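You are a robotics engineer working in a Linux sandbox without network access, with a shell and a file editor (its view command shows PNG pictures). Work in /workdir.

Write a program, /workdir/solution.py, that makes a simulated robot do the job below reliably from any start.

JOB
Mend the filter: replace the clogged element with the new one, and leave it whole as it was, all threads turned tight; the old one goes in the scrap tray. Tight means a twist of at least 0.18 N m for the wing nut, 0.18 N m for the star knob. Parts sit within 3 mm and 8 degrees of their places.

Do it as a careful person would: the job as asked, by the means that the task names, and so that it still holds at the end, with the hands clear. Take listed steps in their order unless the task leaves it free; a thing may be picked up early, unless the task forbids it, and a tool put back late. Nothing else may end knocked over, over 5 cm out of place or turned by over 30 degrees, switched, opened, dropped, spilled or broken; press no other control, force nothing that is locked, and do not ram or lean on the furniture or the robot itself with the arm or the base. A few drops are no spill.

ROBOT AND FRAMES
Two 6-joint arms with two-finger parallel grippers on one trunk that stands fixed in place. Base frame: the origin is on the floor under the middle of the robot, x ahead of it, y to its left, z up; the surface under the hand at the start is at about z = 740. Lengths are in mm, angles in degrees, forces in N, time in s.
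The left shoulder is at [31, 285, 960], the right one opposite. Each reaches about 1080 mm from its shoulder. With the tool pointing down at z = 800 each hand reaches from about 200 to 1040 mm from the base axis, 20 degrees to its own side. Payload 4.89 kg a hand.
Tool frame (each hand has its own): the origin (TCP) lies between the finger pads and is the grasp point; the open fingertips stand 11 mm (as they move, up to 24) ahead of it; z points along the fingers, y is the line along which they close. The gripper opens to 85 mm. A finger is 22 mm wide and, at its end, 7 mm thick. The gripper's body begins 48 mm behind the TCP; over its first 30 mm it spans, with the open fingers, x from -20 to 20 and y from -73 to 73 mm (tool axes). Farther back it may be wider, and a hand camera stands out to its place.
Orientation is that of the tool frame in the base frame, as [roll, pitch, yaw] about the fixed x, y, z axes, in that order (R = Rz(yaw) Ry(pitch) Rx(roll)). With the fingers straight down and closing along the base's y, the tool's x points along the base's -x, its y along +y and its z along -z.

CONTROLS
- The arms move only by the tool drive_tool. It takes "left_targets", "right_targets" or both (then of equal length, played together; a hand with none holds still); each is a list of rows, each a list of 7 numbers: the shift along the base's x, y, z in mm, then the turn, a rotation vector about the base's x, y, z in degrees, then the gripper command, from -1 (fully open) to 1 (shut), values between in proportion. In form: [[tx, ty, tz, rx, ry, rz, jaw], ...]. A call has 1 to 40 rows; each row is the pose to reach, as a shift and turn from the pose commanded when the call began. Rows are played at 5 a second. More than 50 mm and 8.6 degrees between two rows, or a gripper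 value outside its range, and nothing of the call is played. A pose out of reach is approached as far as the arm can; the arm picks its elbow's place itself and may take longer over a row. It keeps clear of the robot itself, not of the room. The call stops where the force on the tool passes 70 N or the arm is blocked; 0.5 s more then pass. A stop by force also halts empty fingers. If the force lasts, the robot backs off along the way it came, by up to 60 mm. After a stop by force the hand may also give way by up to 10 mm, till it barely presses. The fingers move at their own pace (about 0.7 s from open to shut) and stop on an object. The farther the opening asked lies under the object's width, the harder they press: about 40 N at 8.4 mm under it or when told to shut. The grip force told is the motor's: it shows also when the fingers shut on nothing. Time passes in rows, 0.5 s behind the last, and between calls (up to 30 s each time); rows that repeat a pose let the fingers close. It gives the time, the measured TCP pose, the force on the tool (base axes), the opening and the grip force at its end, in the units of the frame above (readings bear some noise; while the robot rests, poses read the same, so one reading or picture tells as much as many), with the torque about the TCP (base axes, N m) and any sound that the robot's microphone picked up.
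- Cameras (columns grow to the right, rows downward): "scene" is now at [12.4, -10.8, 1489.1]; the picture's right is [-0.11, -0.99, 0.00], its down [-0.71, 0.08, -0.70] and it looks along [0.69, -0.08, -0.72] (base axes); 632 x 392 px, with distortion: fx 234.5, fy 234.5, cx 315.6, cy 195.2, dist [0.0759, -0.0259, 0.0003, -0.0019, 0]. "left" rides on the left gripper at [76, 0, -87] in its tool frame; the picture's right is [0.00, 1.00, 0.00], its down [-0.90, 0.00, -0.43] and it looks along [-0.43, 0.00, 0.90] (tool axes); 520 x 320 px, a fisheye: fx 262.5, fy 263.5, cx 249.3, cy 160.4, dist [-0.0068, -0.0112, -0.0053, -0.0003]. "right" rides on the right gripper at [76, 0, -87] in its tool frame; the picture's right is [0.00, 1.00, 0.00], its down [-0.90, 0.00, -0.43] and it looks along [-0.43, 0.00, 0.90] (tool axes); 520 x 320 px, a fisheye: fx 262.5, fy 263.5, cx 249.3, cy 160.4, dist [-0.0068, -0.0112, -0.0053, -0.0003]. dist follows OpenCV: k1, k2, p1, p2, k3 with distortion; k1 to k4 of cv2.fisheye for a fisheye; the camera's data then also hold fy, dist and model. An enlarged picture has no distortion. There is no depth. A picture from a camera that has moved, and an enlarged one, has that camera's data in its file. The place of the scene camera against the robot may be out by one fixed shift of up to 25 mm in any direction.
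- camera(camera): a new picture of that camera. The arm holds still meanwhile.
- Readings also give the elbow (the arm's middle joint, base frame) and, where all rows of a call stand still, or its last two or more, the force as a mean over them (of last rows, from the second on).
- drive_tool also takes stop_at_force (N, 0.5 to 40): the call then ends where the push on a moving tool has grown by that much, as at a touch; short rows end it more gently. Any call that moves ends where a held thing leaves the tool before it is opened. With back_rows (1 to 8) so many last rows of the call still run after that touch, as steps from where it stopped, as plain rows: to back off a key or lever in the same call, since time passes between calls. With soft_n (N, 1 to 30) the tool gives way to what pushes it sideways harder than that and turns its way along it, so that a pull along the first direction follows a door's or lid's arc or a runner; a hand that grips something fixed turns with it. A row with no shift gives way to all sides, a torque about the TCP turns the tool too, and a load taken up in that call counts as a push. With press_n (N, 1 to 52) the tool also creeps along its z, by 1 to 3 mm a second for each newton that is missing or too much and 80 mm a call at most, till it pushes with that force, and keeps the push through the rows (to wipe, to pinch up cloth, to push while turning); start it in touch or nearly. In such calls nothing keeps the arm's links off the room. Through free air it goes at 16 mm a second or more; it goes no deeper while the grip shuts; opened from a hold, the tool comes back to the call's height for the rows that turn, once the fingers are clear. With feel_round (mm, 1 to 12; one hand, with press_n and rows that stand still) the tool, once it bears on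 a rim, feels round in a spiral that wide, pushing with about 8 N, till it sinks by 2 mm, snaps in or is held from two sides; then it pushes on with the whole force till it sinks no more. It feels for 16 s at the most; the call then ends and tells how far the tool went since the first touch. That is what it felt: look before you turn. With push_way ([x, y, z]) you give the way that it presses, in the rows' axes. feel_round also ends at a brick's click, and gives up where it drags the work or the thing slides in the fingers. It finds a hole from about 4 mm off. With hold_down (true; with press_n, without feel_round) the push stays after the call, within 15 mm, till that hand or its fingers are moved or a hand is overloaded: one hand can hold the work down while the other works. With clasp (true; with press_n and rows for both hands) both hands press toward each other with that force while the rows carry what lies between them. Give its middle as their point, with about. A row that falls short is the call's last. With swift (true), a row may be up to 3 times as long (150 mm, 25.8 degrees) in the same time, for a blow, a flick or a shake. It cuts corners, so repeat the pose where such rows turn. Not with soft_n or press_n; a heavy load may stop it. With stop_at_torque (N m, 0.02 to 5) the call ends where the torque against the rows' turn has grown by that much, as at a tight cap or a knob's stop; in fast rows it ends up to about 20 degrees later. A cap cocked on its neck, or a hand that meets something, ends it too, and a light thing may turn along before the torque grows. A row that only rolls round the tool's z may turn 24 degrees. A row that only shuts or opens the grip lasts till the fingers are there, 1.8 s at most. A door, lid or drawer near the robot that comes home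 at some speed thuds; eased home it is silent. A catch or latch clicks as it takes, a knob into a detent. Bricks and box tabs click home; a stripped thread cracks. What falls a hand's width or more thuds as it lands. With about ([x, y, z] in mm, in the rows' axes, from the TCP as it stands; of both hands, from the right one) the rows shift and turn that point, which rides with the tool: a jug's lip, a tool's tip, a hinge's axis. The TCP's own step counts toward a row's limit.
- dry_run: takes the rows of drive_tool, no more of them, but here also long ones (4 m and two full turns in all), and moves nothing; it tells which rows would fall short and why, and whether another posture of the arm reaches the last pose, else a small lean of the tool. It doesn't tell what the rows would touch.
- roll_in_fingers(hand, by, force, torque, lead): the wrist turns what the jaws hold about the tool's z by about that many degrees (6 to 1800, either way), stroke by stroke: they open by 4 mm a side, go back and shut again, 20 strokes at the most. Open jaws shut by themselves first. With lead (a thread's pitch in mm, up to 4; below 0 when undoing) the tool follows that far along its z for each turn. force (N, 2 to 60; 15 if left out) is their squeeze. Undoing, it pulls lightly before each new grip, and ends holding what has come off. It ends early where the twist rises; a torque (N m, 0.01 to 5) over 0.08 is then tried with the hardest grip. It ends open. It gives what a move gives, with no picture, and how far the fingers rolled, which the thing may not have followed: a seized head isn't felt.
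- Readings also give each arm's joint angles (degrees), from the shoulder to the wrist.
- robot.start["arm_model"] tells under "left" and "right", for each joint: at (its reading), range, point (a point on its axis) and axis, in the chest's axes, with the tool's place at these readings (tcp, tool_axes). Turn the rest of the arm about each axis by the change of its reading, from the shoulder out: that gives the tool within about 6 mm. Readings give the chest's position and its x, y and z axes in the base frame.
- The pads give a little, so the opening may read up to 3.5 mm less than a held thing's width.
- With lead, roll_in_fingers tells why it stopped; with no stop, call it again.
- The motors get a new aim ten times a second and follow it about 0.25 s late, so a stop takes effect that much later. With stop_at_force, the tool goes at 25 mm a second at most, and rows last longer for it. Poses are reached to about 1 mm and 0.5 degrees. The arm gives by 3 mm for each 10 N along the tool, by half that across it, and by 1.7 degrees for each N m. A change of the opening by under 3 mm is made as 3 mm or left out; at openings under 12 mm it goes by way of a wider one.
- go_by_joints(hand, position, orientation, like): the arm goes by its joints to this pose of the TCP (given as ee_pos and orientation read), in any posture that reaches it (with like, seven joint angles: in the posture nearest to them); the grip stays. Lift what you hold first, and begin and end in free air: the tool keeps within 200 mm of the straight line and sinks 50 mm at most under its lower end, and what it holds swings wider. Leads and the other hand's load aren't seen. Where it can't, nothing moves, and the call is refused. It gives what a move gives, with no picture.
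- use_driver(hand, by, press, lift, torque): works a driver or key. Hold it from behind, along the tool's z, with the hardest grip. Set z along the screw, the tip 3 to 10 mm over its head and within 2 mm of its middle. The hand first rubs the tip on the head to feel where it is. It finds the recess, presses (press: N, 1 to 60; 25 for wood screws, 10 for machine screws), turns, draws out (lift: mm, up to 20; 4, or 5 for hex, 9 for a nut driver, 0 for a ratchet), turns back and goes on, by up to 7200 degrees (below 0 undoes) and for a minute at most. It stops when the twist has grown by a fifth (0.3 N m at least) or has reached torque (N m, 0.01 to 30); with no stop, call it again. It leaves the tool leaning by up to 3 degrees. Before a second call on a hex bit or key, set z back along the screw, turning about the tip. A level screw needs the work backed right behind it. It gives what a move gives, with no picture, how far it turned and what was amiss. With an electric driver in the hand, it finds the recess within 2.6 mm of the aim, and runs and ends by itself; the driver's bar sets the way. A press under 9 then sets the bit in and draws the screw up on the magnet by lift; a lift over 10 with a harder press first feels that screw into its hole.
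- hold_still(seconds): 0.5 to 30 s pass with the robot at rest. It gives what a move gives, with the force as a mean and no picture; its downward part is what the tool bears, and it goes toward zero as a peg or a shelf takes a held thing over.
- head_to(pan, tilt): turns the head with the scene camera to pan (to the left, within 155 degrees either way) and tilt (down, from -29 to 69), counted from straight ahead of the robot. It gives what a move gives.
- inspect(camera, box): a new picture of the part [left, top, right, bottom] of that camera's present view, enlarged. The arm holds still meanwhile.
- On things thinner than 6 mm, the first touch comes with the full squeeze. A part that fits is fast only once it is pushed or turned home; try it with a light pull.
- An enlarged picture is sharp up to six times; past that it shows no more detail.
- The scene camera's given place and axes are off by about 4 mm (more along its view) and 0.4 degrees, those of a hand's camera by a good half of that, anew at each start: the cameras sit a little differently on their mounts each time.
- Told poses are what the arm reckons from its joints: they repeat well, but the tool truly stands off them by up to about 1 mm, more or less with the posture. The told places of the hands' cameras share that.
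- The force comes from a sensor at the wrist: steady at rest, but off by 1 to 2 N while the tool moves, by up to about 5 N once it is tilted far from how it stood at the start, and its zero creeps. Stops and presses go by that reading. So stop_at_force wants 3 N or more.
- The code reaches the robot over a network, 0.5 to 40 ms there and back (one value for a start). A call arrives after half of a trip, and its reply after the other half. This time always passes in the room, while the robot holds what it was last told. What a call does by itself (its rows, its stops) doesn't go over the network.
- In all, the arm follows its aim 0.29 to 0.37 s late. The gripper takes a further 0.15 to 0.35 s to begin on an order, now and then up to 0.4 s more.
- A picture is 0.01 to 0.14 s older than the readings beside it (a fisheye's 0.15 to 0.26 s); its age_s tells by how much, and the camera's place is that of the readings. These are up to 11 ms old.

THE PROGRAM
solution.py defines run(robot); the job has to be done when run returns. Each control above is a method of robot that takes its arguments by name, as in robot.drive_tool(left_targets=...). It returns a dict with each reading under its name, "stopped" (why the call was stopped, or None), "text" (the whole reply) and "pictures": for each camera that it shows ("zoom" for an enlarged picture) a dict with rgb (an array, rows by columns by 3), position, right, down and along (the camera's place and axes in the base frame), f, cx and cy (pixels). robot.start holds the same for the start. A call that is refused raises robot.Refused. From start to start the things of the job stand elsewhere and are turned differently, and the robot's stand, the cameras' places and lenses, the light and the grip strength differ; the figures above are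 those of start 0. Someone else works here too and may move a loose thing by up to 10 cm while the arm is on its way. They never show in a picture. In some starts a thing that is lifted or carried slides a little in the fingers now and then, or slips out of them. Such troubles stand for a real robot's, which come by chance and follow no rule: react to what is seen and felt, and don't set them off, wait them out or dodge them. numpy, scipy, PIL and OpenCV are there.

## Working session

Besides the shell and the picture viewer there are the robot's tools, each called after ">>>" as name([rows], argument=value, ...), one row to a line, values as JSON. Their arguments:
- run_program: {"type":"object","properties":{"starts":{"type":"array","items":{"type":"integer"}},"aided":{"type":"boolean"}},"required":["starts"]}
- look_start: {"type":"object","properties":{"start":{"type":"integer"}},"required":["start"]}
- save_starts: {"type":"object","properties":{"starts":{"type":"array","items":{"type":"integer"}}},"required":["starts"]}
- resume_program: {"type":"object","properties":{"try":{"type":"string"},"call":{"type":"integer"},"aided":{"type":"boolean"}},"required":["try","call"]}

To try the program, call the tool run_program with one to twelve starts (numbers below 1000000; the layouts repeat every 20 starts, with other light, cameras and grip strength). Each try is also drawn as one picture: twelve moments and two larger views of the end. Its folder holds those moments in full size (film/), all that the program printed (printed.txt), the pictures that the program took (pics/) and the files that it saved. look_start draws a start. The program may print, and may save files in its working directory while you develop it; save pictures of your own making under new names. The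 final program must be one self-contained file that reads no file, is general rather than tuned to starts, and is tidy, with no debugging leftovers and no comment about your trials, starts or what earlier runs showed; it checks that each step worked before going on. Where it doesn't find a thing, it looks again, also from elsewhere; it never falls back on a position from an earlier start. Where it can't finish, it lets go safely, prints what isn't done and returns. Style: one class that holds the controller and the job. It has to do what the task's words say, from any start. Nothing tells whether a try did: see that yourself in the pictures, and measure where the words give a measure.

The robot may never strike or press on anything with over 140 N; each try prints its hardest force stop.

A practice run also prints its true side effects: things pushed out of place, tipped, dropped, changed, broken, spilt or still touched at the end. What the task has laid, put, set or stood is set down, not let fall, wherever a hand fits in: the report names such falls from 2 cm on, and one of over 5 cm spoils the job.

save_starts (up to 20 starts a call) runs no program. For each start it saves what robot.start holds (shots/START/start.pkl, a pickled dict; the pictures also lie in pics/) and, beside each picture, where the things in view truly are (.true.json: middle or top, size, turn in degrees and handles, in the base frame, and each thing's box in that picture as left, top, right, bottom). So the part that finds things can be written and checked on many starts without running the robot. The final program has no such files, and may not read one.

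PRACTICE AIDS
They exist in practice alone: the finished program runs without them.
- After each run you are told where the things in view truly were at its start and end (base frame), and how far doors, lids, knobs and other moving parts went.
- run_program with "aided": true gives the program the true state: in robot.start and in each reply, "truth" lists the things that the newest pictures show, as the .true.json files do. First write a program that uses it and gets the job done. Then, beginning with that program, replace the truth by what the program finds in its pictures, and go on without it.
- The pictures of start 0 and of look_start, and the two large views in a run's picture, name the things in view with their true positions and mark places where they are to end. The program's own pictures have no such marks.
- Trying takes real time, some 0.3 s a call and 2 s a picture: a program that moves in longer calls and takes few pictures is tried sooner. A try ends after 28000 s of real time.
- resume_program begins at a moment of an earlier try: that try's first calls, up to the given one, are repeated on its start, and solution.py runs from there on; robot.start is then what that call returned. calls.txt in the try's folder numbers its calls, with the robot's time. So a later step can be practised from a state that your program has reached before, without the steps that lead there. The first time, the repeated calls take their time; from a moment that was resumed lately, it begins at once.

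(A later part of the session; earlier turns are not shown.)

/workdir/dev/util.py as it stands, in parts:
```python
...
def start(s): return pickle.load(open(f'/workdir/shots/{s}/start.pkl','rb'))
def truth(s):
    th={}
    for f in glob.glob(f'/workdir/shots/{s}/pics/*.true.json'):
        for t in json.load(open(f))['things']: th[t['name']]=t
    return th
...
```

```bash
cd /workdir && cat dev/vis.py | head -150; cat dev/t_leaf.py; cat dev/util.py
```

```text
import math
import re
from types import SimpleNamespace

import cv2
import numpy as np
from scipy.optimize import least_squares
from scipy.spatial.transform import Rotation

UP = np.array([0.0, 0.0, 1.0])
DOWN = np.diag([-1.0, 1.0, -1.0])


def turn(axis, degrees):
    return Rotation.from_euler(axis, degrees, degrees=True).as_matrix()


def project(pic, points):
    """Pixels of base-frame points; far outside the picture for points behind the camera."""
    axes = np.array([pic["right"], pic["down"], pic["along"]], dtype=points.dtype)
    x, y, z = np.moveaxis((points - np.asarray(pic["position"], points.dtype)) @ axes.T, -1, 0)
    r = np.maximum(np.hypot(x, y), 1e-6)
    k = [float(v) for v in pic.get("dist", [])]
    if pic.get("model") == "fisheye":
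        angle = np.arctan2(r, z)
        a2 = np.minimum(angle * angle, 1.5)
        gain = angle * (1 + a2 * (k[0] + a2 * (k[1] + a2 * (k[2] + a2 * k[3])))) / r
    else:
        gain = 1 / np.maximum(z, 1e-3 * r)
        if k:
            r2 = np.minimum((r * gain) ** 2, 3.0)
            gain = gain * (1 + r2 * (k[0] + r2 * k[1]))
    return np.stack([pic["cx"] + pic["f"] * gain * x,
                     pic["cy"] + pic.get("fy", pic["f"]) * gain * y], -1)


def sample(image, pixels):
    """Bilinear values of an image at pixels of any shape; zero outside."""
    flat = np.clip(pixels.reshape(-1, 2), -9, 9999).astype(np.float32)
    count = len(flat)
    flat = np.resize(flat, (-(-count // 512), 512, 2))
    values = cv2.remap(image, flat, None, cv2.INTER_LINEAR)
    return values.reshape((-1,) + image.shape[2:])[:count].reshape(pixels.shape[:-1] + image.shape[2:])


def ramp(value, low, high):
    return np.clip((value - low) / (high - low), 0, 1).astype(np.float32)


def tints(pic):
    """Maps from 0 to 1 of the colours that the things have, with the colour cast taken out."""
    if "tints" not in pic:
        rgb = pic["rgb"].astype(np.float32) / 255
        top, low = rgb.max(2), rgb.min(2)
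        grey = (top - low < 0.25 * top) & (top > 0.15) & (top < 0.97)
        if grey.mean() > 0.02:
            cast = np.median(rgb[grey] / rgb[grey].mean(1, keepdims=True), 0)
            rgb = np.where(low[..., None] > 0.95, rgb, rgb / cast).astype(np.float32)
        hue, sat, val = cv2.split(cv2.cvtColor(rgb, cv2.COLOR_RGB2HSV))
        hue = (hue + 90) % 360 - 90
        vivid = ramp(sat, 0.15, 0.33) * ramp(val, 0.1, 0.2)
        pic["tints"] = {
            "red": vivid * ramp(hue, -22, -12) * ramp(hue, 12, 7),
            "orange": vivid * ramp(hue, 6, 11) * ramp(hue, 40, 31),
            "yellow": vivid * ramp(hue, 26, 34) * ramp(hue, 72, 62),
            "blue": vivid * ramp(hue, 190, 202) * ramp(hue, 245, 232),
            "dark": ramp(val / np.percentile(val, 75), 0.75, 0.5),
        }
    return pic["tints"]


def edge_map(pic, sigma):
    """Colour gradients of a picture (xx, xy, yy products), much the same in light and shade."""
    if ("edges", sigma) not in pic:
        level = cv2.GaussianBlur(np.sqrt(pic["rgb"].astype(np.float32) / 255 + 0.02), (0, 0), sigma)
        gx = cv2.Sobel(level, cv2.CV_32F, 1, 0, scale=sigma / 8)
        gy = cv2.Sobel(level, cv2.CV_32F, 0, 1, scale=sigma / 8)
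        pic["edges", sigma] = np.dstack([(gx * gx).mean(2), (gx * gy).mean(2), (gy * gy).mean(2)])
    return pic["edges", sigma]


def across(pic, points, tangents):
    """Pixels of points on a curve, and the curve's unit normals in the picture."""
    pixels = project(pic, points)
    along = project(pic, points + tangents) - pixels
    along /= np.maximum(np.linalg.norm(along, axis=-1, keepdims=True), 1e-9)
    return pixels, np.stack([-along[..., 1], along[..., 0]], -1)


def edge_strength(pic, sigma, pixels, normals):
    """How much more the picture changes along the normals than square to them."""
    xx, xy, yy = np.moveaxis(sample(edge_map(pic, sigma), pixels), -1, 0)
    nx, ny = normals[..., 0], normals[..., 1]
    normal = xx * nx * nx + 2 * xy * nx * ny + yy * ny * ny
    return np.sqrt(np.maximum(normal - 3 * (xx + yy - normal), 0))


def edge_score(pic, sigma, points, tangents):
    """From 0 to 1 for each point of a curve: whether the picture has an edge along it there."""
    strength = edge_strength(pic, sigma, *across(pic, points, tangents))
    return strength / (strength + 0.012)


def polyline(corners, spacing):
    """Rows of point, tangent and facing (none: seen from all sides) along straight edges."""
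    rows = []
    for a, b in zip(np.array(corners[:-1], float), np.array(corners[1:], float)):
        length = np.linalg.norm(b - a)
        count = max(1, round(length / spacing))
        rows += [[a + (b - a) * (i + 0.5) / count, (b - a) / length, UP] for i in range(count)]
    return np.array(rows)


def ring(radius, z, count=12, start=0, end=360):
    angle = np.radians(start + (end - start) * (np.arange(count) + 0.5) / count)
    return np.stack([radius * np.cos(angle), radius * np.sin(angle), np.full(count, float(z))], -1)


def grid(centre, reach, step):
    offsets = np.arange(-reach, reach + 1e-6, step)
    return (np.stack(np.meshgrid(offsets, offsets, [0.0], indexing="ij"), -1)[:, :, 0] + centre).astype(np.float32)


LEAFLET_CORNERS = np.array([[u, v, z] for u in (-210, 210) for v, z in ((-96, 0), (54, 265), (96, 0))], float)
LEAFLET_EDGES = polyline(LEAFLET_CORNERS[[0, 1, 4, 3, 0, 2, 5, 3]], 45)
import sys,time; sys.path.insert(0,'/workdir/dev')
from util import *; from vis import *
def find(pics,F):
    places=grid(F,600,15); yaws=np.arange(-180,180,7.5); best=[]
    tot=np.zeros((len(yaws),)+places.shape[:2],np.float32)
    for pic in pics:
        for i,a in enumerate(yaws):
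            e=(LEAFLET_EDGES@turn('z',a).T).astype(np.float32)
            s=edge_score(pic,2.0,places[:,:,None]+e[:,0],e[:,1]*5).mean(-1)
            tot[i]+=cv2.dilate(s,np.ones((3,3))) if pic['model']!='fisheye' else s
    i,j,k=np.unravel_index(tot.argmax(),tot.shape)
    far=np.linalg.norm(places-places[j,k],axis=-1)>90
    return places[j,k],yaws[i],tot.max(),tot[:,far].max()
for s in range(20):
    t=time.time(); st=start(s); F=np.array(truth(s)['star knob']['centre'])*[1,1,0]+[0,0,740]
    print(s,find(list(st['pictures'].values()),F),LEAF.get(s),round(time.time()-t,1))
import json,pickle,glob,numpy as np,cv2
from PIL import Image
LEAF={0:(887,-346,-102),1:(907,-286,-84),2:(1031,-122,-96),3:(938,-148,-87),4:(489,287,94),5:(948,-98,-92),6:(960,-178,-77),7:(946,-253,-96),8:(900,-254,-103),9:(542,291,92),10:(950,-152,-90),11:(859,-250,-83),12:(590,587,83),14:(523,209,85),15:(815,-346,-92),18:(567,328,80)}
def start(s): return pickle.load(open(f'/workdir/shots/{s}/start.pkl','rb'))
def truth(s):
    th={}
    for f in glob.glob(f'/workdir/shots/{s}/pics/*.true.json'):
        for t in json.load(open(f))['things']: th[t['name']]=t
    return th
def load(png):
    p=json.load(open(png[:-4]+'.json'))
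    p={k:(np.array(v) if isinstance(v,list) else v) for k,v in p.items()}
    p['rgb']=np.array(Image.open(png).convert('RGB')); return p
def sheet(ims,cols,out,w=None):
    if w: ims=[cv2.resize(i,(w,int(i.shape[0]*w/i.shape[1])),interpolation=cv2.INTER_AREA) for i in ims]
    H=max(i.shape[0] for i in ims); W=max(i.shape[1] for i in ims); rows=-(-len(ims)//cols)
    S=np.zeros((H*rows,W*cols,3),np.uint8)
    for k,i in enumerate(ims): S[H*(k//cols):H*(k//cols)+i.shape[0],W*(k%cols):W*(k%cols)+i.shape[1]]=i
    Image.fromarray(S).save(out)
```

```bash
cd /workdir && cat solution.py; echo ------; cat dev/t2.py; echo -----; cat dev/dims2.py; echo ----; cat dev/mont.py; cat runs/014_start0/printed.txt | tail -60; cat runs/014_start0/calls.txt | tail -20
```

```text
import numpy as np, cv2, math
from scipy.spatial.transform import Rotation as Rot
np.set_printoptions(precision=2,suppress=True,linewidth=160)
def down(yaw):
    return Rot.from_euler('z',yaw,degrees=True).as_matrix()@np.diag([-1.,1,-1])
def jaw(w): return float(np.clip(1-2*w/85.,-1,1))
class B:
    def __init__(s,robot):
        s.r=robot; s.st=dict(robot.start); s.j={'left':-1,'right':-1}
        if 'left_ee_pos' not in s.st: s.up(robot.hold_still(seconds=0.5))
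        for h in s.j:
            s.j[h]=1 if s.st[h+'_grasp_force']>5 else jaw(s.st[h+'_width'])
    def up(s,r):
        s.st.update(r); return r
    def pos(s,h): return np.array(s.st[h+'_ee_pos'],float)
    def R(s,h): return Rot.from_euler('xyz',s.st[h+'_orientation'],degrees=True).as_matrix()
    def show(s,h,tag=''):
        t=s.st
        extra=[l for l in t['text'].split('\n') if not l.startswith(('left_','right_','chest','head pan','time_s'))]
        print(tag,'t',t['time_s'],t[h+'_ee_pos'],t[h+'_orientation'],'F',t[h+'_force'],'T',t[h+'_wrist_torque'],'w',t[h+'_width'],'g',t[h+'_grasp_force'],'stop',t['stopped'],extra)
    def go(s,h,p=None,R=None,w=None,step=40,hold=0,**k):
        p=s.pos(h) if p is None else np.array(p,float)
        d=p-s.pos(h)
        rv=np.zeros(3) if R is None else Rot.from_matrix(R@s.R(h).T).as_rotvec(degrees=True)
        if w is not None: s.j[h]=jaw(w)
        n=max(1,int(math.ceil(max(np.linalg.norm(d)/step,np.linalg.norm(rv)/8))))
        rows=[[*(d*i/n),*(rv*i/n),s.j[h]] for i in range(1,n+1)]
        rows+= [rows[-1]]*hold
        rows=[[float(x) for x in r] for r in rows]
        return s.up(s.r.drive_tool(**{h+'_targets':rows},**k))
    def rel(s,h,d,**k): return s.go(h,s.pos(h)+d,**k)
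    def grip(s,h,w):
        s.j[h]=jaw(w)
        return s.up(s.r.drive_tool(**{h+'_targets':[[0,0,0,0,0,0,s.j[h]]]*2}))
    def cam(s,c): return s.up(s.r.camera(camera=c))['pictures'][c]
    def zoom(s,c,box): return s.up(s.r.inspect(camera=c,box=[int(b) for b in box]))['pictures']['zoom']
    def truth(s):
        for t in s.st.get('truth',[]): print('   ',{k:v for k,v in t.items() if k!='box'})
    def zoom_at(s,c,p,half):
        pic=s.cam(c); u=proj(pic,p)
        H,W=pic['rgb'].shape[:2]
        return s.zoom(c,[max(0,u[0]-half),max(0,u[1]-half),min(W,u[0]+half),min(H,u[1]+half)])
def proj(pic,p):
    d=np.array(p,float)-pic['position']
    x,y,z=d@pic['right'],d@pic['down'],d@pic['along']
    m=pic.get('model')
    if m=='fisheye':
        r=np.hypot(x,y); th=np.arctan2(r,z); k=pic['dist']
        td=th*(1+k[0]*th**2+k[1]*th**4+k[2]*th**6+k[3]*th**8)
        a,b=x/np.maximum(r,1e-9)*td,y/np.maximum(r,1e-9)*td
    else:
        a,b=x/z,y/z
        if m=='radial':
            k=pic['dist']; r2=a*a+b*b; g=1+k[0]*r2+k[1]*r2**2+k[4]*r2**3
            a,b=a*g+2*k[2]*a*b+k[3]*(r2+2*a*a),b*g+k[2]*(r2+2*b*b)+2*k[3]*a*b
    return np.stack([pic['f']*a+pic['cx'],pic.get('fy',pic['f'])*b+pic['cy']],-1)
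class C(B):
    def __init__(s,robot):
        B.__init__(s,robot)
        s.p={h:s.pos(h) for h in s.j}; s.yaw={}
        for h in s.j:
            R=s.R(h); s.yaw[h]=math.degrees(math.atan2(-R[0,1],R[1,1]))
    def brief(b,h,tag):
        t=b.st; print(tag,t['time_s'],'cmd',b.p[h],round(b.yaw[h]),t[h+'_ee_pos'],t[h+'_orientation'],'F',t[h+'_force'],'T',t[h+'_wrist_torque'],'w',t[h+'_width'],'g',t[h+'_grasp_force'],(b.stop or '')[:90],b.snd)
    def tr(b,name):
        print('    TRUE',name,[(t['centre'],t['yaw'],t['tilt']) for t in b.st['truth'] if t['name']==name])
    def play(s,h,keys,**k):
        "keys: list of (pos,yaw,jaw,nrows)"
        rows=[]; p,y=s.p[h],s.yaw[h]
        for q,a,j,n in keys:
            q=np.array(q,float)
            for i in range(1,n+1):
                rows.append([*map(float,p+(q-p)*i/n-s.p[h]),0.,0.,float(y+(a-y)*i/n-s.yaw[h]),float(j)])
            p,y=q,a
        r=s.up(s.r.drive_tool(**{h+'_targets':rows},**k))
        s.stop=r['stopped']; s.snd=[l for l in r['text'].split('\n') if not l.startswith(('left','right','chest','head pan','time_s','stopped'))]
        if r['stopped']:
            import re
            m=re.search(r'row (\d+)',r['stopped']); i=int(m.group(1))-1 if m else len(rows)-1
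            R=s.R(h); ym=math.degrees(math.atan2(-R[0,1],R[1,1])); ye=s.yaw[h]+rows[i][5]
            s.yaw[h]=ye+(ym-ye+180)%360-180; s.j[h]=rows[i][6]
            q=s.p[h]+rows[i][:3]; q[2]=s.pos(h)[2]; s.p[h]=q
        else:
            s.p[h],s.yaw[h],s.j[h]=p,y,rows[-1][6]
        return r
    def mv(s,h,p=None,yaw=None,w=None,step=45,hold=0,**k):
        p=s.p[h] if p is None else np.array(p,float); yaw=s.yaw[h] if yaw is None else yaw
        d=np.linalg.norm(p-s.p[h]); j=s.j[h] if w is None else jaw(w)
        n=max(1,math.ceil(d/step),math.ceil(abs(yaw-s.yaw[h])/(8.5 if d>0 else 23.9)))
        return s.play(h,[(p,yaw,j,n)]+([(p,yaw,j,hold)] if hold else []),**k)
    def dz(s,h,d,**k): return s.mv(h,s.p[h]+[0,0,d],**k)
    def gr(s,h,w): return s.play(h,[(s.p[h],s.yaw[h],jaw(w),1)])
    def undo(s,h,span,pitch,wopen,name):
        a=s.yaw[h]; p=s.p[h].copy(); n=math.ceil(span/23.9); Z=np.array([0,0,1.])
        for i in range(24):
            keys=[] if i==0 else [(p,a+span,1,1),(p,a+span,jaw(wopen),1),(p,a,jaw(wopen),n),(p,a,jaw(wopen),1)]
            keys+=[(p,a,1,1),(p,a+span,1,n)]
            p=p+Z*pitch*span/360
            keys+=[(p+3*Z,a+span,1,1),(p+3*Z,a+span,1,3)]
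            s.play(h,keys); s.brief(h,f'undo{i}')
            if s.st[h+'_force'][2]>-3: break
    def zm(s,h,p,half):
        st=s.r.start['pictures'].get(h) if 'pictures' in s.r.start else None
        R=s.R(h); f=dict(position=s.pos(h)+R@[76,0,-87],right=R@[0,1,0],down=R@[-.903,0,-.429],along=R@[-.429,0,.903],f=262.5,cx=249.3,cy=160.4,model='fisheye',dist=[0,0,0,0])
        u=proj(f,p)
        return s.zoom(h,[max(0,u[0]-half),max(0,u[1]-half),min(520,u[0]+half),min(320,u[1]+half)])
import re
DOWN=np.diag([-1.,1,-1])
def att(yaw,lean=0): return Rot.from_euler('yz',[lean,yaw],degrees=True).as_matrix()@DOWN
class D(C):
    def __init__(s,robot):
        C.__init__(s,robot); s.Rc={h:s.R(h) for h in s.j}; s.lean={h:0 for h in s.j}; s.stop=None; s.snd=[]
    def turnto(s,h,p,yaw,lean):
        p=np.array(p,float); R1=att(yaw,lean); rv=Rot.from_matrix(R1@s.Rc[h].T).as_rotvec(degrees=True); d=p-s.p[h]
        n=max(1,math.ceil(np.linalg.norm(d)/45),math.ceil(np.linalg.norm(rv)/8.5))
        r=s.up(s.r.drive_tool(**{h+'_targets':[[*map(float,d*i/n),*map(float,rv*i/n),float(s.j[h])] for i in range(1,n+1)]}))
        s.stop=r['stopped']; assert not s.stop, s.stop
        s.p[h],s.yaw[h],s.Rc[h],s.lean[h]=p,yaw,R1,lean
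    def play(s,h,keys,**k):
        y=s.yaw[h]; r=C.play(s,h,keys,**k)
        s.Rc[h]=Rot.from_euler('z',s.yaw[h]-y,degrees=True).as_matrix()@s.Rc[h]
        if s.stop and 'as much as was asked' not in s.stop: print('STOP',s.stop)
        assert not s.stop or k, s.stop
        return r
def steps(b,h,z0,z1,d,tag,lim=12):
    b.mv(h,[*b.p[h][:2],z0],step=20,stop_at_force=12)
    if b.stop: b.brief(h,'early')
    while b.p[h][2]>z1:
        b.dz(h,-d,hold=2); 
        t=b.st; print('  ',tag,b.p[h][2],t[h+'_ee_pos'],t[h+'_force'],t[h+'_wrist_torque'],b.snd)
        if t[h+'_force'][2]>lim: break
def run(robot):
    b=D(robot); h='right'
    T={'wing nut':np.array([520,60,750.]),'retaining plate':np.array([420,100,750.5]),'star knob':np.array([471,-30,753.]),'filter hood':np.array([470,-250,803.]),'new element':np.array([643,-268,772.])}
    b.mv(h,[*b.p[h][:2],990],w=85)
    b.turnto(h,[498.45,-45.85,990],-30,25)
    p=np.array([471,10.15,990]); rv=Rot.from_matrix(att(-90,-35)@b.Rc[h].T).as_rotvec(degrees=True); d=p-b.p[h]
    rows=[[*map(float,d*i/10),*map(float,rv*i/10),-1.] for i in range(1,11)]
    print(robot.dry_run(right_targets=rows))
    b.turnto(h,p,-90,-35); print(b.st['text'])
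    r=b.up(robot.hold_still(seconds=0.5)); print(r['text'])
    r=b.mv('left',[480,450,1190]); print(r['text'])
    r=b.up(robot.hold_still(seconds=0.5)); print(r['text'])
    b.p[h]=b.pos(h); b.Rc[h]=b.R(h)
    b.turnto(h,p,-90,-35); print(b.st['text'])
    if np.linalg.norm(b.pos(h)-p)>3: b.p[h]=b.pos(h); b.Rc[h]=b.R(h)
    for name,views in (('star knob',[(0,-40,70)]),
                       ('wing nut',[(0,0,70),(90,0,70),(0,-40,60),(60,-40,60)]),
                       ('retaining plate',[(0,0,70),(30,-45,70)]),
                       ('filter hood',[(0,0,80),(0,-30,90),(90,-40,110)]),
                       ('new element',[(90,0,90),(30,-25,160)])):
        c=T[name]; top=c[2]*2-740
        for yaw,lean,d in views:
            R=att(yaw,lean); p=np.array([c[0],c[1],top])-R[:,2]*d
            b.mv(h,[*b.p[h][:2],990],step=40)
            b.turnto(h,[p[0],p[1],990],yaw,lean)
            if np.linalg.norm(b.pos(h)-b.p[h])>3:
                print(b.st['text']); b.p[h]=b.pos(h); b.Rc[h]=b.R(h); b.turnto(h,b.p[h],yaw,0); continue
            b.mv(h,p,step=20,hold=3)
            b.brief(h,name); b.zm(h,c,{'filter hood':120,'new element':90,'retaining plate':70}.get(name,55))
    b.mv(h,[*b.p[h][:2],1000])
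------
import sys,glob,time; sys.path.insert(0,'/workdir/dev')
import dims2
from dims2 import L,fixcam,sheet,np,cv2
G={}; exec(open('/workdir/src/a_vision.py').read()+open('/workdir/src/b_things.py').read(),G); V=type('V',(),G)
cam=np.load('/workdir/dev/cam0.npy')
M=V.pose_of([76,0,-87],np.array([[0,1,0],[-.9032,0,-.4292],[-.4292,0,.9032]]).T)
views=[]
for f,sh,g,w,lean,off in [('007_start0/pics/022',V.KNOB,31,32.5,0,0),('007_start0/pics/036',V.HOOD,135,34,0,0),('007_start0/pics/074',V.NUT,26,16,0,0),('007_start0/pics/090',V.PLATE,35,22,0,0),
   ('010_start0/pics/112',V.ELEMENT,63,58,25,8),('010_start0/pics/128',V.ELEMENT,63,58,25,8),('010_start0/pics/156',V.PLATE,35,22,0,0),('010_start0/pics/189',V.NUT,25.5,16,0,0),('011_start0/pics/293',V.KNOB,31,32.5,0,0),('010_start0/pics/205',V.NUT,25.5,16,0,0)]:
    p=dims2.load(dims2.R+f+'_right.png') if '293' in f else L(f)
    tool=V.pose_of(p['position'],np.array([p['right'],p['down'],p['along']]).T)@np.linalg.inv(M)
    p=fixcam(p,cam); p['tool']=tool; p['opening']=w
    hold=np.linalg.inv(V.tool_pose([off,0,g,0,lean])); t=time.time()
    P,s=V.fit(p,sh,[tool@hold@V.pose_of([0,0,0],V.turn('z',a)) for a in ((-20,0,20) if sh is V.NUT else (0,))],[10,1,10,1,12,12*(sh is V.NUT or sh is V.KNOB)],tool[:3,:3])
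    D=np.linalg.inv(tool@hold)@P
    print(f,D[:3,3],V.placed(D,V.UP*sh.height),V.Rotation.from_matrix(D[:3,:3]).as_rotvec(degrees=True),round(float(s),2),round(time.time()-t,2))
    e=V.placed(P,V.seen_edges(p,sh,P)[:,0]); views.append((p,e,None,np.ones(len(e))))
dims2.show(views,cols=5,w=390,crop=1)
-----
import sys,glob; sys.path.insert(0,'/workdir/dev')
from dims import *
def nearest_edge(pic,pixels,normals,reach):
    off=np.linspace(-reach,reach,int(reach*4)+1)
    s=edge_strength(pic,1.2,pixels[:,None]+off[:,None]*normals[:,None],normals[:,None])
    peak=(s[:,1:-1]>=s[:,:-2])&(s[:,1:-1]>s[:,2:])
    q=s[:,1:-1]/(s[:,1:-1]+0.012)*peak*np.exp(-(off[1:-1]/reach)**2)
    k=q.argmax(1); i=np.arange(len(k)); a,b,c=s[i,k],s[i,k+1],s[i,k+2]
    sub=np.clip(0.5*(a-c)/np.minimum(a-2*b+c,-1e-9),-.5,.5)
    return off[k+1]+sub*(off[1]-off[0]),q[i,k]
def gn(build,x,sd,reaches=(12,8,6,4,3,2,2)):
    x0=np.array(x,float); x=x0.copy(); sd=np.array(sd,float)
    for reach in reaches:
        tg=[]
        for pic,P,T,vis in build(x):
            u,n=across(pic,P,T*.2); d,w=nearest_edge(pic,u,n,reach); tg.append((u+d[:,None]*n,n,w*vis*(w>.15)))
        def res(x): return np.concatenate([((project(pic,P)-t)*n).sum(1)*w for (pic,P,T,v),(t,n,w) in zip(build(x),tg)]+[(x-x0)/sd*.3])
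        r=least_squares(res,x,loss='cauchy',f_scale=reach/6,x_scale=sd); x=r.x
    return x,np.median(abs(r.fun[r.fun!=0]))
def place(pic,edges,pos,yaw):
    Rm=turn('z',yaw); Ps=[];Ts=[];V=[]
    for p,T,out in edges:
        P=p@Rm.T+pos; TT=T@Rm.T; vis=np.ones(len(P))
        if out is not None:
            N=np.cross(TT,UP)*out; v=pic['position']-P; v/=np.linalg.norm(v,axis=1,keepdims=True); vis=1.*((N*v).sum(1)>0.12)
        Ps.append(P);Ts.append(TT);V.append(vis)
    return pic,np.vstack(Ps),np.vstack(Ts),np.concatenate(V)
def show(views,out='/workdir/pics/m.png',cols=4,w=480,crop=0):
    ims=[]
    for pic,P,T,V in views:
        im=cv2.resize(pic['rgb'],None,fx=2,fy=2); U=project(pic,P[V>0])
        for u in U: cv2.circle(im,tuple(np.int32((u+.5)*2*16-8)),20,(0,255,0),-1,cv2.LINE_AA,4)
        if crop:
            c=(U.min(0)+U.max(0)+1); r=(U.max(0)-U.min(0)).max()+30
            im=cv2.getRectSubPix(im,(int(2*r),int(2*r)),tuple(map(float,c)))
        ims.append(im)
    sheet(ims,cols,out,w)
if __name__=='__main__':
    pics=[L('013_start0/pics/%d'%i) for i in (107,111,116,121,125,131,136)]+[L('014_start0/pics/113')]
    def knob(d): return [loop(d[0],26,d[1]),loop(d[2],d[4],d[3]),loop(d[2],d[5],d[3],out=1)]
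    def build(q): return [place(fixcam(p,q[:6]),knob(q[9:]),np.array([q[6],q[7],740]),q[8]) for p in pics]
    x,v=gn(build,[3,0,0,0,0,0,471,-29.5,-1,15.1,1.6,16.4,1.6,24.5,14.5],[2,2,2,.3,.3,.3,1,1,2,.3,.1,.1,.1,.3,1],(16,12,12,8,6,4,3,2,2))
    print(x,v); show(build(x),crop=1)
----
import sys,glob
from PIL import Image, ImageDraw
# usage: mont.py out cols cellw files...
out,cols,cw=sys.argv[1],int(sys.argv[2]),int(sys.argv[3]); fs=sys.argv[4:]
ims=[Image.open(f).convert('RGB') for f in fs]
ims=[i.resize((cw,int(i.height*cw/i.width)),Image.LANCZOS) for i in ims]
rows=[ims[i:i+cols] for i in range(0,len(ims),cols)]
H=sum(max(i.height for i in r) for r in rows)
W=Image.new('RGB',(cw*cols,H)); y=0; k=0; d=ImageDraw.Draw(W)
for r in rows:
    for j,i in enumerate(r):
        W.paste(i,(j*cw,y)); d.text((j*cw+3,y+3),fs[k].split('/')[-1],fill=(255,255,0)); k+=1
    y+=max(i.height for i in r)
W.save(out)
right_elbow: [187.9, -310.1, 1350.1]
left joints allow a turn about the tool's z of: [150.0, -190.0]
chest position: [-0.1, 0.0, 959.8]
chest axes: [[1.0, 0.0001, 0.0001], [-0.0001, 1.0, 0.0001], [-0.0001, -0.0001, 1.0]]
head pan, tilt: [-6.3, 45.8]
time_s: 235.7
left_ee_pos: [479.9, 449.9, 1189.5]
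left_orientation: [-180.0, 0.0, -180.0]
left_force: [0.2, 0.0, -0.2]
left_mean force: [0.05, -0.03, -0.15]
left_wrist_torque: [0.0, 0.03, 0.0]
left_width: 85.2
left_grasp_force: 0.1
left_joint angles: [-22.7, -12.1, 0.0, 93.9, 81.8, 90.0, -22.7]
left_elbow: [-19.1, 378.9, 1375.9]
right_ee_pos: [477.7, -3.6, 990.1]
right_orientation: [-173.0, 19.8, 107.4]
right_force: [-0.2, -1.0, 0.9]
right_mean force: [-0.35, -0.78, 0.91]
right_wrist_torque: [0.16, -0.04, 0.01]
right_width: 85.2
right_grasp_force: 0.1
right_joint angles: [38.2, 23.4, 0.0, 82.8, 92.2, 105.8, 114.0]
right_elbow: [187.9, -310.1, 1350.1]
chest position: [0.0, 0.1, 959.8]
chest axes: [[1.0, 0.0, 0.0], [0.0, 1.0, 0.0], [0.0, 0.0, 1.0]]
head pan, tilt: [-6.3, 45.8]
time_s: 236.9
left_ee_pos: [479.7, 450.0, 1189.5]
left_orientation: [-180.0, 0.0, -180.0]
left_force: [-0.1, 0.2, 0.0]
left_wrist_torque: [-0.03, -0.01, 0.0]
left_width: 85.2
left_grasp_force: 0.2
left_joint angles: [-22.7, -12.1, 0.0, 93.9, 81.8, 90.0, -22.7]
left_elbow: [-19.1, 378.9, 1375.9]
right_ee_pos: [471.0, 10.3, 990.4]
right_orientation: [179.6, 35.0, 89.7]
right_force: [-0.8, -0.7, 1.4]
right_wrist_torque: [0.16, -0.11, 0.09]
right_width: 85.2
right_grasp_force: 0.0
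right_joint angles: [43.2, 30.8, 0.0, 73.0, 78.4, 114.9, 139.1]
right_elbow: [213.9, -265.8, 1324.9]
right joints allow a turn about the tool's z of: [30.0, -310.0]
chest position: [-0.1, 0.1, 959.8]
chest axes: [[1.0, 0.0, 0.0001], [0.0, 1.0, 0.0], [-0.0001, 0.0, 1.0]]
head pan, tilt: [-6.3, 45.8]
star knob 243.6 cmd [426.   -30.   819.62] 0 [426.0, -29.9, 819.3] [179.7, 40.2, 179.7] F [-0.6, 0.3, 0.9] T [-0.06, 0.02, 0.07] w 85.2 g 0.0  []
wing nut 249.8 cmd [520.  60. 830.] 0 [520.0, 60.2, 829.9] [-179.9, 0.1, 179.6] F [0.3, -0.7, 0.6] T [0.1, 0.03, 0.0] w 85.2 g 0.0  []
wing nut 257.0 cmd [520.  60. 830.] 90 [520.5, 59.5, 829.8] [179.9, 0.2, -90.2] F [0.3, -0.9, 0.9] T [0.12, 0.03, 0.0] w 85.2 g 0.2  []
wing nut 264.7 cmd [481.43  60.   805.96] 0 [481.5, 59.7, 806.0] [179.8, 40.1, -180.0] F [-0.2, -0.2, 1.3] T [-0.02, 0.09, 0.1] w 85.2 g 0.1  []
wing nut 271.9 cmd [500.72  26.6  805.96] 60 [501.0, 26.8, 805.5] [179.7, 40.3, -120.3] F [0.1, -1.2, 0.4] T [0.07, 0.04, 0.11] w 85.2 g 0.1  []
retaining plate 279.0 cmd [420. 100. 831.] 0 [419.9, 99.7, 830.6] [179.9, 0.4, 180.0] F [0.5, -0.7, 0.8] T [0.1, 0.07, 0.01] w 85.2 g 0.0  []
retaining plate 285.6 cmd [377.13  75.25 810.5 ] 30 [377.0, 75.0, 810.2] [179.6, 44.9, -150.3] F [0.2, -0.9, 0.3] T [0.04, 0.04, 0.16] w 85.2 g 0.1  []
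filter hood 291.3 cmd [ 470. -250.  946.] 0 [470.2, -250.2, 945.7] [179.8, 0.1, 179.7] F [0.8, -0.3, 0.4] T [0.04, 0.11, 0.0] w 85.2 g 0.0  []
filter hood 295.7 cmd [ 425.   -250.    943.94] 0 [425.2, -249.9, 943.9] [179.6, 30.2, 179.7] F [-0.1, -0.3, 0.2] T [0.0, -0.01, 0.1] w 85.2 g 0.1  []
filter hood 301.3 cmd [ 470.   -320.71  950.26] 90 [469.5, -320.8, 950.2] [179.5, 40.2, -90.5] F [1.4, -1.6, 1.1] T [0.08, 0.17, 0.11] w 85.2 g 0.1  []
new element 307.7 cmd [ 643. -268.  894.] 90 [643.5, -268.2, 893.5] [179.8, 0.1, -90.2] F [-0.1, -0.7, 0.6] T [0.1, -0.04, -0.01] w 85.2 g 0.0  []
new element 313.1 cmd [ 584.44 -301.81  949.01] 30 [584.2, -301.8, 949.1] [179.5, 25.1, -150.0] F [1.1, -0.5, 0.4] T [0.03, 0.14, 0.11] w 85.2 g 0.0  []
113 289.5 s drive_tool
114 291.3 s drive_tool
115 291.4 s inspect
116 292.4 s drive_tool
117 293.9 s drive_tool
118 295.7 s drive_tool
119 295.7 s inspect
120 296.8 s drive_tool
121 299.6 s drive_tool
122 301.3 s drive_tool
123 301.3 s inspect
124 302.1 s drive_tool
125 304.6 s drive_tool
126 307.7 s drive_tool
127 307.8 s inspect
128 309.0 s drive_tool
129 311.3 s drive_tool
130 313.1 s drive_tool
131 313.1 s inspect
132 314.2 s drive_tool
```

```bash
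cd /workdir && python3 -c "
import sys; sys.path.insert(0,'dev')
from util import *
st=start(0)
for k,v in st.items():
    if k=='pictures':
        for c,p in v.items(): print(c,{a:(b if a!='rgb' else b.shape) for a,b in p.items()})
    else: print(k,v)
for s in range(20):
    t=truth(s); st=start(s)
    print(s,{n:[round(x) for x in (v.get('centre') or v.get('top'))[:2]] for n,v in t.items() if n in('new element','star knob','scrap tray','leaflet')}, 'tray yaw',t['scrap tray'].get('yaw'), np.round(st['left_ee_pos']),np.round(st['right_ee_pos']))
print(truth(0))
"
```

```text
stopped None
text time_s: 0.0
left_ee_pos: [530.9, 179.9, 1178.4]
left_orientation: [180.0, 0.0, -180.0]
left_force: [0.0, 0.2, 0.2]
left_wrist_torque: [-0.03, 0.01, 0.0]
left_width: 85.2
left_grasp_force: 0.1
left_joint angles: [12.3, 2.8, 0.0, 81.9, 84.7, 90.0, 12.3]
left_elbow: [79.1, 409.1, 1383.8]
right_ee_pos: [569.5, -416.6, 1173.0]
right_orientation: [180.0, 0.0, -180.0]
right_force: [-0.1, -0.2, -0.2]
right_wrist_torque: [0.02, 0.0, 0.0]
right_width: 85.2
right_grasp_force: 0.0
right_joint angles: [-14.9, 0.1, 0.0, 85.5, 85.6, 90.0, -14.9]
right_elbow: [63.0, -412.9, 1385.1]
chest position: [0.0, 0.1, 959.8]
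chest axes: [[1.0, 0.0, 0.0], [0.0, 1.0, 0.0], [0.0, 0.0, 1.0]]
head pan, tilt: [-6.3, 45.8]
time_s 0.0
left_ee_pos [530.9, 179.9, 1178.4]
left_orientation [180.0, 0.0, -180.0]
left_force [0.0, 0.2, 0.2]
left_wrist_torque [-0.03, 0.01, 0.0]
left_width 85.2
left_grasp_force 0.1
left_joint angles [12.3, 2.8, 0.0, 81.9, 84.7, 90.0, 12.3]
left_elbow [79.1, 409.1, 1383.8]
right_ee_pos [569.5, -416.6, 1173.0]
right_orientation [180.0, 0.0, -180.0]
right_force [-0.1, -0.2, -0.2]
right_wrist_torque [0.02, 0.0, 0.0]
right_width 85.2
right_grasp_force 0.0
right_joint angles [-14.9, 0.1, 0.0, 85.5, 85.6, 90.0, -14.9]
right_elbow [63.0, -412.9, 1385.1]
chest position [0.0, 0.1, 959.8]
chest axes [[1.0, 0.0, 0.0], [0.0, 1.0, 0.0], [0.0, 0.0, 1.0]]
head pan, tilt [-6.3, 45.8]
scene {'position': array([  12.4,  -10.8, 1489.1]), 'right': array([-0.1089, -0.9941,  0.    ]), 'down': array([-0.7123,  0.0781, -0.6975]), 'along': array([ 0.6933, -0.076 , -0.7166]), 'f': 234.5, 'cx': 315.6, 'cy': 195.2, 'fy': 234.5, 'dist': array([ 0.0759, -0.0259,  0.0003, -0.0019,  0.    ]), 'model': 'radial', 'age_s': 0.086, 'rgb': (392, 632, 3)}
right {'position': array([ 495. , -415.4, 1259.3]), 'right': array([-1.6e-03,  1.0e+00,  5.0e-04]), 'down': array([0.9032, 0.0013, 0.4292]), 'along': array([ 0.4292,  0.0011, -0.9032]), 'f': 262.5, 'cx': 249.3, 'cy': 160.4, 'fy': 263.5, 'dist': array([-0.0068, -0.0112, -0.0053, -0.0003]), 'model': 'fisheye', 'age_s': 0.217, 'rgb': (320, 520, 3)}
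left {'position': array([ 455.4,  179.8, 1265.1]), 'right': array([-1.3e-03,  1.0e+00, -3.0e-04]), 'down': array([0.9034, 0.0013, 0.429 ]), 'along': array([ 4.290e-01,  4.000e-04, -9.034e-01]), 'f': 262.5, 'cx': 249.3, 'cy': 160.4, 'fy': 263.5, 'dist': array([-0.0068, -0.0112, -0.0053, -0.0003]), 'model': 'fisheye', 'age_s': 0.229, 'rgb': (320, 520, 3)}
arm_model {'left': {'at': [12.33, 2.84, 0.01, 81.89, 84.7, 90.0, 12.33], 'range': [[-170.0, 170.0], [-95.0, 112.0], [0.0, 0.0], [2.0, 164.0], [-66.0, 273.0], [-170.0, 170.0], [-175.0, 175.0]], 'point': [[60.0, 420.0, 0.0], [30.5, 285.2, 0.0], [30.5, 285.2, 0.0], [79.1, 408.7, 424.5], [460.4, 325.3, 460.5], [433.3, 201.3, 460.5], [530.9, 179.9, 360.5]], 'axis': [[0.0, 0.0, -1.0], [0.2135, 0.9769, 0.0], [0.0, 0.0, 0.0], [0.2135, 0.9769, 0.0], [-0.2135, -0.9769, 0.0], [0.9769, -0.2135, -0.0005], [0.0005, 0.0, 1.0]], 'slides': [False, False, False, False, False, False, False], 'tcp': [530.9, 179.9, 218.4], 'tool_axes': [[-1.0, -0.0001, 0.0005], [-0.0001, 1.0, 0.0], [-0.0005, 0.0, -1.0]]}, 'right': {'at': [-14.88, 0.11, 0.0, 85.5, 85.59, 89.97, -14.91], 'range': [[-170.0, 170.0], [-95.0, 112.0], [0.0, 0.0], [2.0, 164.0], [-66.0, 273.0], [-170.0, 170.0], [-175.0, 175.0]], 'point': [[60.0, -420.0, 0.0], [95.4, -286.6, 0.0], [95.4, -286.6, 0.0], [62.6, -413.5, 425.0], [440.4, -513.8, 455.0], [473.0, -391.1, 455.0], [569.6, -416.7, 354.9]], 'axis': [[0.0, 0.0, 1.0], [0.2568, 0.9665, 0.0], [0.0, 0.0, 0.0], [0.2568, 0.9665, 0.0], [-0.2568, -0.9665, 0.0], [-0.9665, 0.2568, 0.0004], [-0.0003, 0.0005, -1.0]], 'slides': [False, False, False, False, False, False, False], 'tcp': [569.5, -416.6, 212.9], 'tool_axes': [[-1.0, -0.0006, 0.0003], [-0.0006, 1.0, 0.0005], [-0.0003, 0.0005, -1.0]]}}Traceback (most recent call last):
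  File "<string>", line 11, in <module>
    print(s,{n:[round(x) for x in (v.get('centre') or v.get('top'))[:2]] for n,v in t.items() if n in('new element','star knob','scrap tray','leaflet')}, 'tray yaw',t['scrap tray'].get('yaw'), np.round(st['left_ee_pos']),np.round(st['right_ee_pos']))
                                                                                                                                                                     ~^^^^^^^^^^^^^^
KeyError: 'scrap tray'
```

View /workdir/start0/pics/000_scene.png

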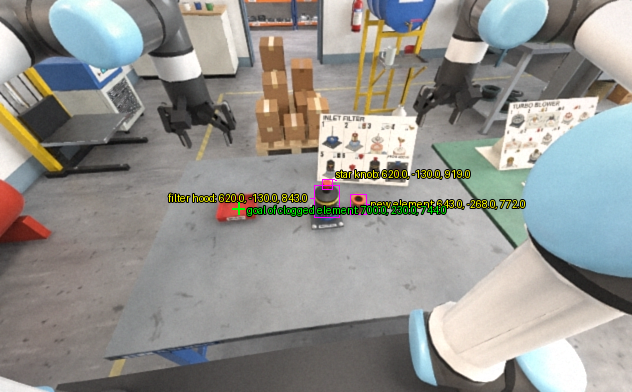

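```bash
cd /workdir && cat shots/0/pics/*scene*.true.json | head -c 2500; echo; python3 -c "
import sys; sys.path.insert(0,'dev')
from util import *
for s in range(20):
    t=truth(s); st=start(s)
    print(s,{n:[round(x) for x in (v.get('centre') or v.get('top'))[:2]] for n,v in t.items()}, np.round(st['left_ee_pos']),np.round(st['right_ee_pos']), st['head pan, tilt'])
"; tail -30 runs/009_start4/printed.txt; ls runs/009_start4 runs/009_start4/pics
```

```text
{"time_s": 0.0, "things": [{"name": "new element", "centre": [643.0, -268.0, 772.0], "size": [58.0, 58.0, 64.0], "yaw": 146.0, "tilt": 0, "foot_top_z": [740.0, 804.0], "box": [350, 194, 366, 214]}, {"name": "filter hood", "centre": [620.0, -130.0, 843.0], "size": [90.0, 90.0, 126.0], "yaw": -90.0, "tilt": 0, "foot_top_z": [780.0, 906.0], "handles": [[620.0, -130.0, 898.0]], "box": [314, 185, 339, 217]}, {"name": "star knob", "centre": [620.0, -130.0, 919.0], "size": [36.0, 33.0, 26.0], "yaw": -90.0, "tilt": 0, "foot_top_z": [906.0, 932.0], "box": [322, 179, 332, 189]}, {"name": "scrap", "top": [700.0, 230.0, 744.0], "size": [142.0, 112.0], "yaw": -90.0}]}
0 {'new element': [643, -268], 'filter hood': [620, -130], 'star knob': [620, -130], 'scrap': [700, 230]} [ 531.  180. 1178.] [ 570. -417. 1173.] [-6.3, 45.8]
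1 {'new element': [634, -236], 'filter hood': [620, -80], 'star knob': [620, -80], 'scrap': [700, 280]} [ 531.  181. 1161.] [ 493. -266. 1199.] [-3.9, 47.0]
2 {'new element': [763, -249], 'filter hood': [720, 70], 'star knob': [720, 70], 'scrap': [800, 430]} [ 479.  290. 1115.] [ 463. -104. 1204.] [4.4, 42.0]
3 {'new element': [665, -200], 'filter hood': [620, -30], 'star knob': [620, -30], 'scrap': [700, 330]} [ 496.  260. 1197.] [ 500. -254. 1199.] [9.2, 47.8]
4 {'new element': [671, 304], 'filter hood': [780, 30], 'star knob': [780, 30], 'scrap': [700, -330], 'leaflet': [489, 287], 'scrap tray': [700, -330]} [ 576.  298. 1186.] [ 526. -194. 1140.] [-4.9, 44.4]
5 {'new element': [627, -263], 'filter hood': [670, 20], 'star knob': [670, 20], 'scrap': [750, 380]} [ 509.  236. 1180.] [ 559. -224. 1159.] [-1.3, 44.7]
6 {'new element': [727, -138], 'filter hood': [670, 20], 'star knob': [670, 20], 'scrap': [750, 380], 'scrap tray': [750, 380]} [ 632.  343. 1120.] [ 534. -169. 1165.] [24.4, 33.4]
7 {'new element': [609, -360], 'filter hood': [670, -130], 'star knob': [670, -130], 'scrap': [750, 230], 'scrap tray': [750, 230]} [ 550.  105. 1118.] [ 450. -335. 1215.] [-3.3, 46.0]
8 {'new element': [585, -451], 'filter hood': [620, -130], 'star knob': [620, -130], 'scrap': [700, 230], 'scrap tray': [700, 230]} [ 547.  123. 1150.] [ 477. -295. 1202.] [-11.2, 46.3]
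9 {'new element': [818, 309], 'filter hood': [780, 30], 'star knob': [780, 30], 'scrap': [700, -330], 'leaflet': [542, 291]} [ 498.  258. 1108.] [ 529. -185. 1141.] [-4.9, 41.7]
10 {'new element': [678, -368], 'filter hood': [620, 20], 'star knob': [620, 20], 'scrap': [700, 380]} [ 491.  270. 1154.] [ 509. -236. 1195.] [-3.6, 48.0]
11 {'new element': [549, -233], 'filter hood': [620, 20], 'star knob': [620, 20], 'scrap': [700, 380], 'scrap tray': [700, 380], 'leaflet': [859, -250]} [ 634.  373. 1139.] [ 524. -199. 1121.] [1.4, 47.5]
12 {'new element': [673, 204], 'filter hood': [830, 180], 'star knob': [830, 180], 'scrap': [750, -180], 'scrap tray': [750, -180]} [ 495.  262. 1199.] [ 531. -179. 1131.] [2.2, 41.5]
13 {'new element': [821, -87], 'filter hood': [720, 20], 'star knob': [720, 20], 'scrap': [800, 380]} [ 571.  359. 1180.] [ 545. -130. 1113.] [13.1, 43.8]
14 {'new element': [792, 276], 'filter hood': [830, 80], 'star knob': [830, 80], 'scrap': [750, -280], 'leaflet': [523, 209]} [ 504.  245. 1198.] [ 516. -220. 1216.] [2.4, 41.8]
15 {'new element': [640, -257], 'filter hood': [620, -130], 'star knob': [620, -130], 'scrap': [700, 230], 'leaflet': [815, -346]} [ 467.   81. 1149.] [ 614. -445. 1161.] [1.6, 46.5]
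16 {'new element': [749, -325], 'filter hood': [620, 20], 'star knob': [620, 20], 'scrap': [700, 380]} [ 529.  186. 1130.] [ 458. -127. 1199.] [2.1, 46.2]
17 {'new element': [729, -375], 'filter hood': [720, -80], 'star knob': [720, -80], 'scrap': [800, 280]} [ 526.  195. 1197.] [ 470. -306. 1216.] [-1.7, 42.0]
18 {'new element': [835, 291], 'filter hood': [830, 80], 'star knob': [830, 80], 'scrap': [750, -280], 'leaflet': [567, 328]} [ 582.  252. 1146.] [ 567. -261. 1161.] [-16.0, 28.3]
19 {'new element': [654, -371], 'filter hood': [670, 20], 'star knob': [670, 20], 'scrap': [750, 380]} [ 520.  209. 1159.] [ 456. -133. 1213.] [-3.5, 44.9]
8.1 [0, 0, 820] [  0.   0. -34.] 0 -136.0 57.2 33.6 None []
end [  1.  -0. -34.] 0
runs/009_start4:
calls.txt
film
film.png
pics
printed.txt
solution.py

runs/009_start4/pics:
000_left.json
000_left.png
000_right.json
000_right.png
000_scene.json
000_scene.png
003_left.json
003_left.png
023_left.json
023_left.png
```

```bash
cd /workdir && python3 dev/mont.py pics/m.png 4 500 $(for s in 0 2 4 6 9 12 14 17; do ls shots/$s/pics/*left.png shots/$s/pics/*right.png; done)
```

```text
(no output)
```

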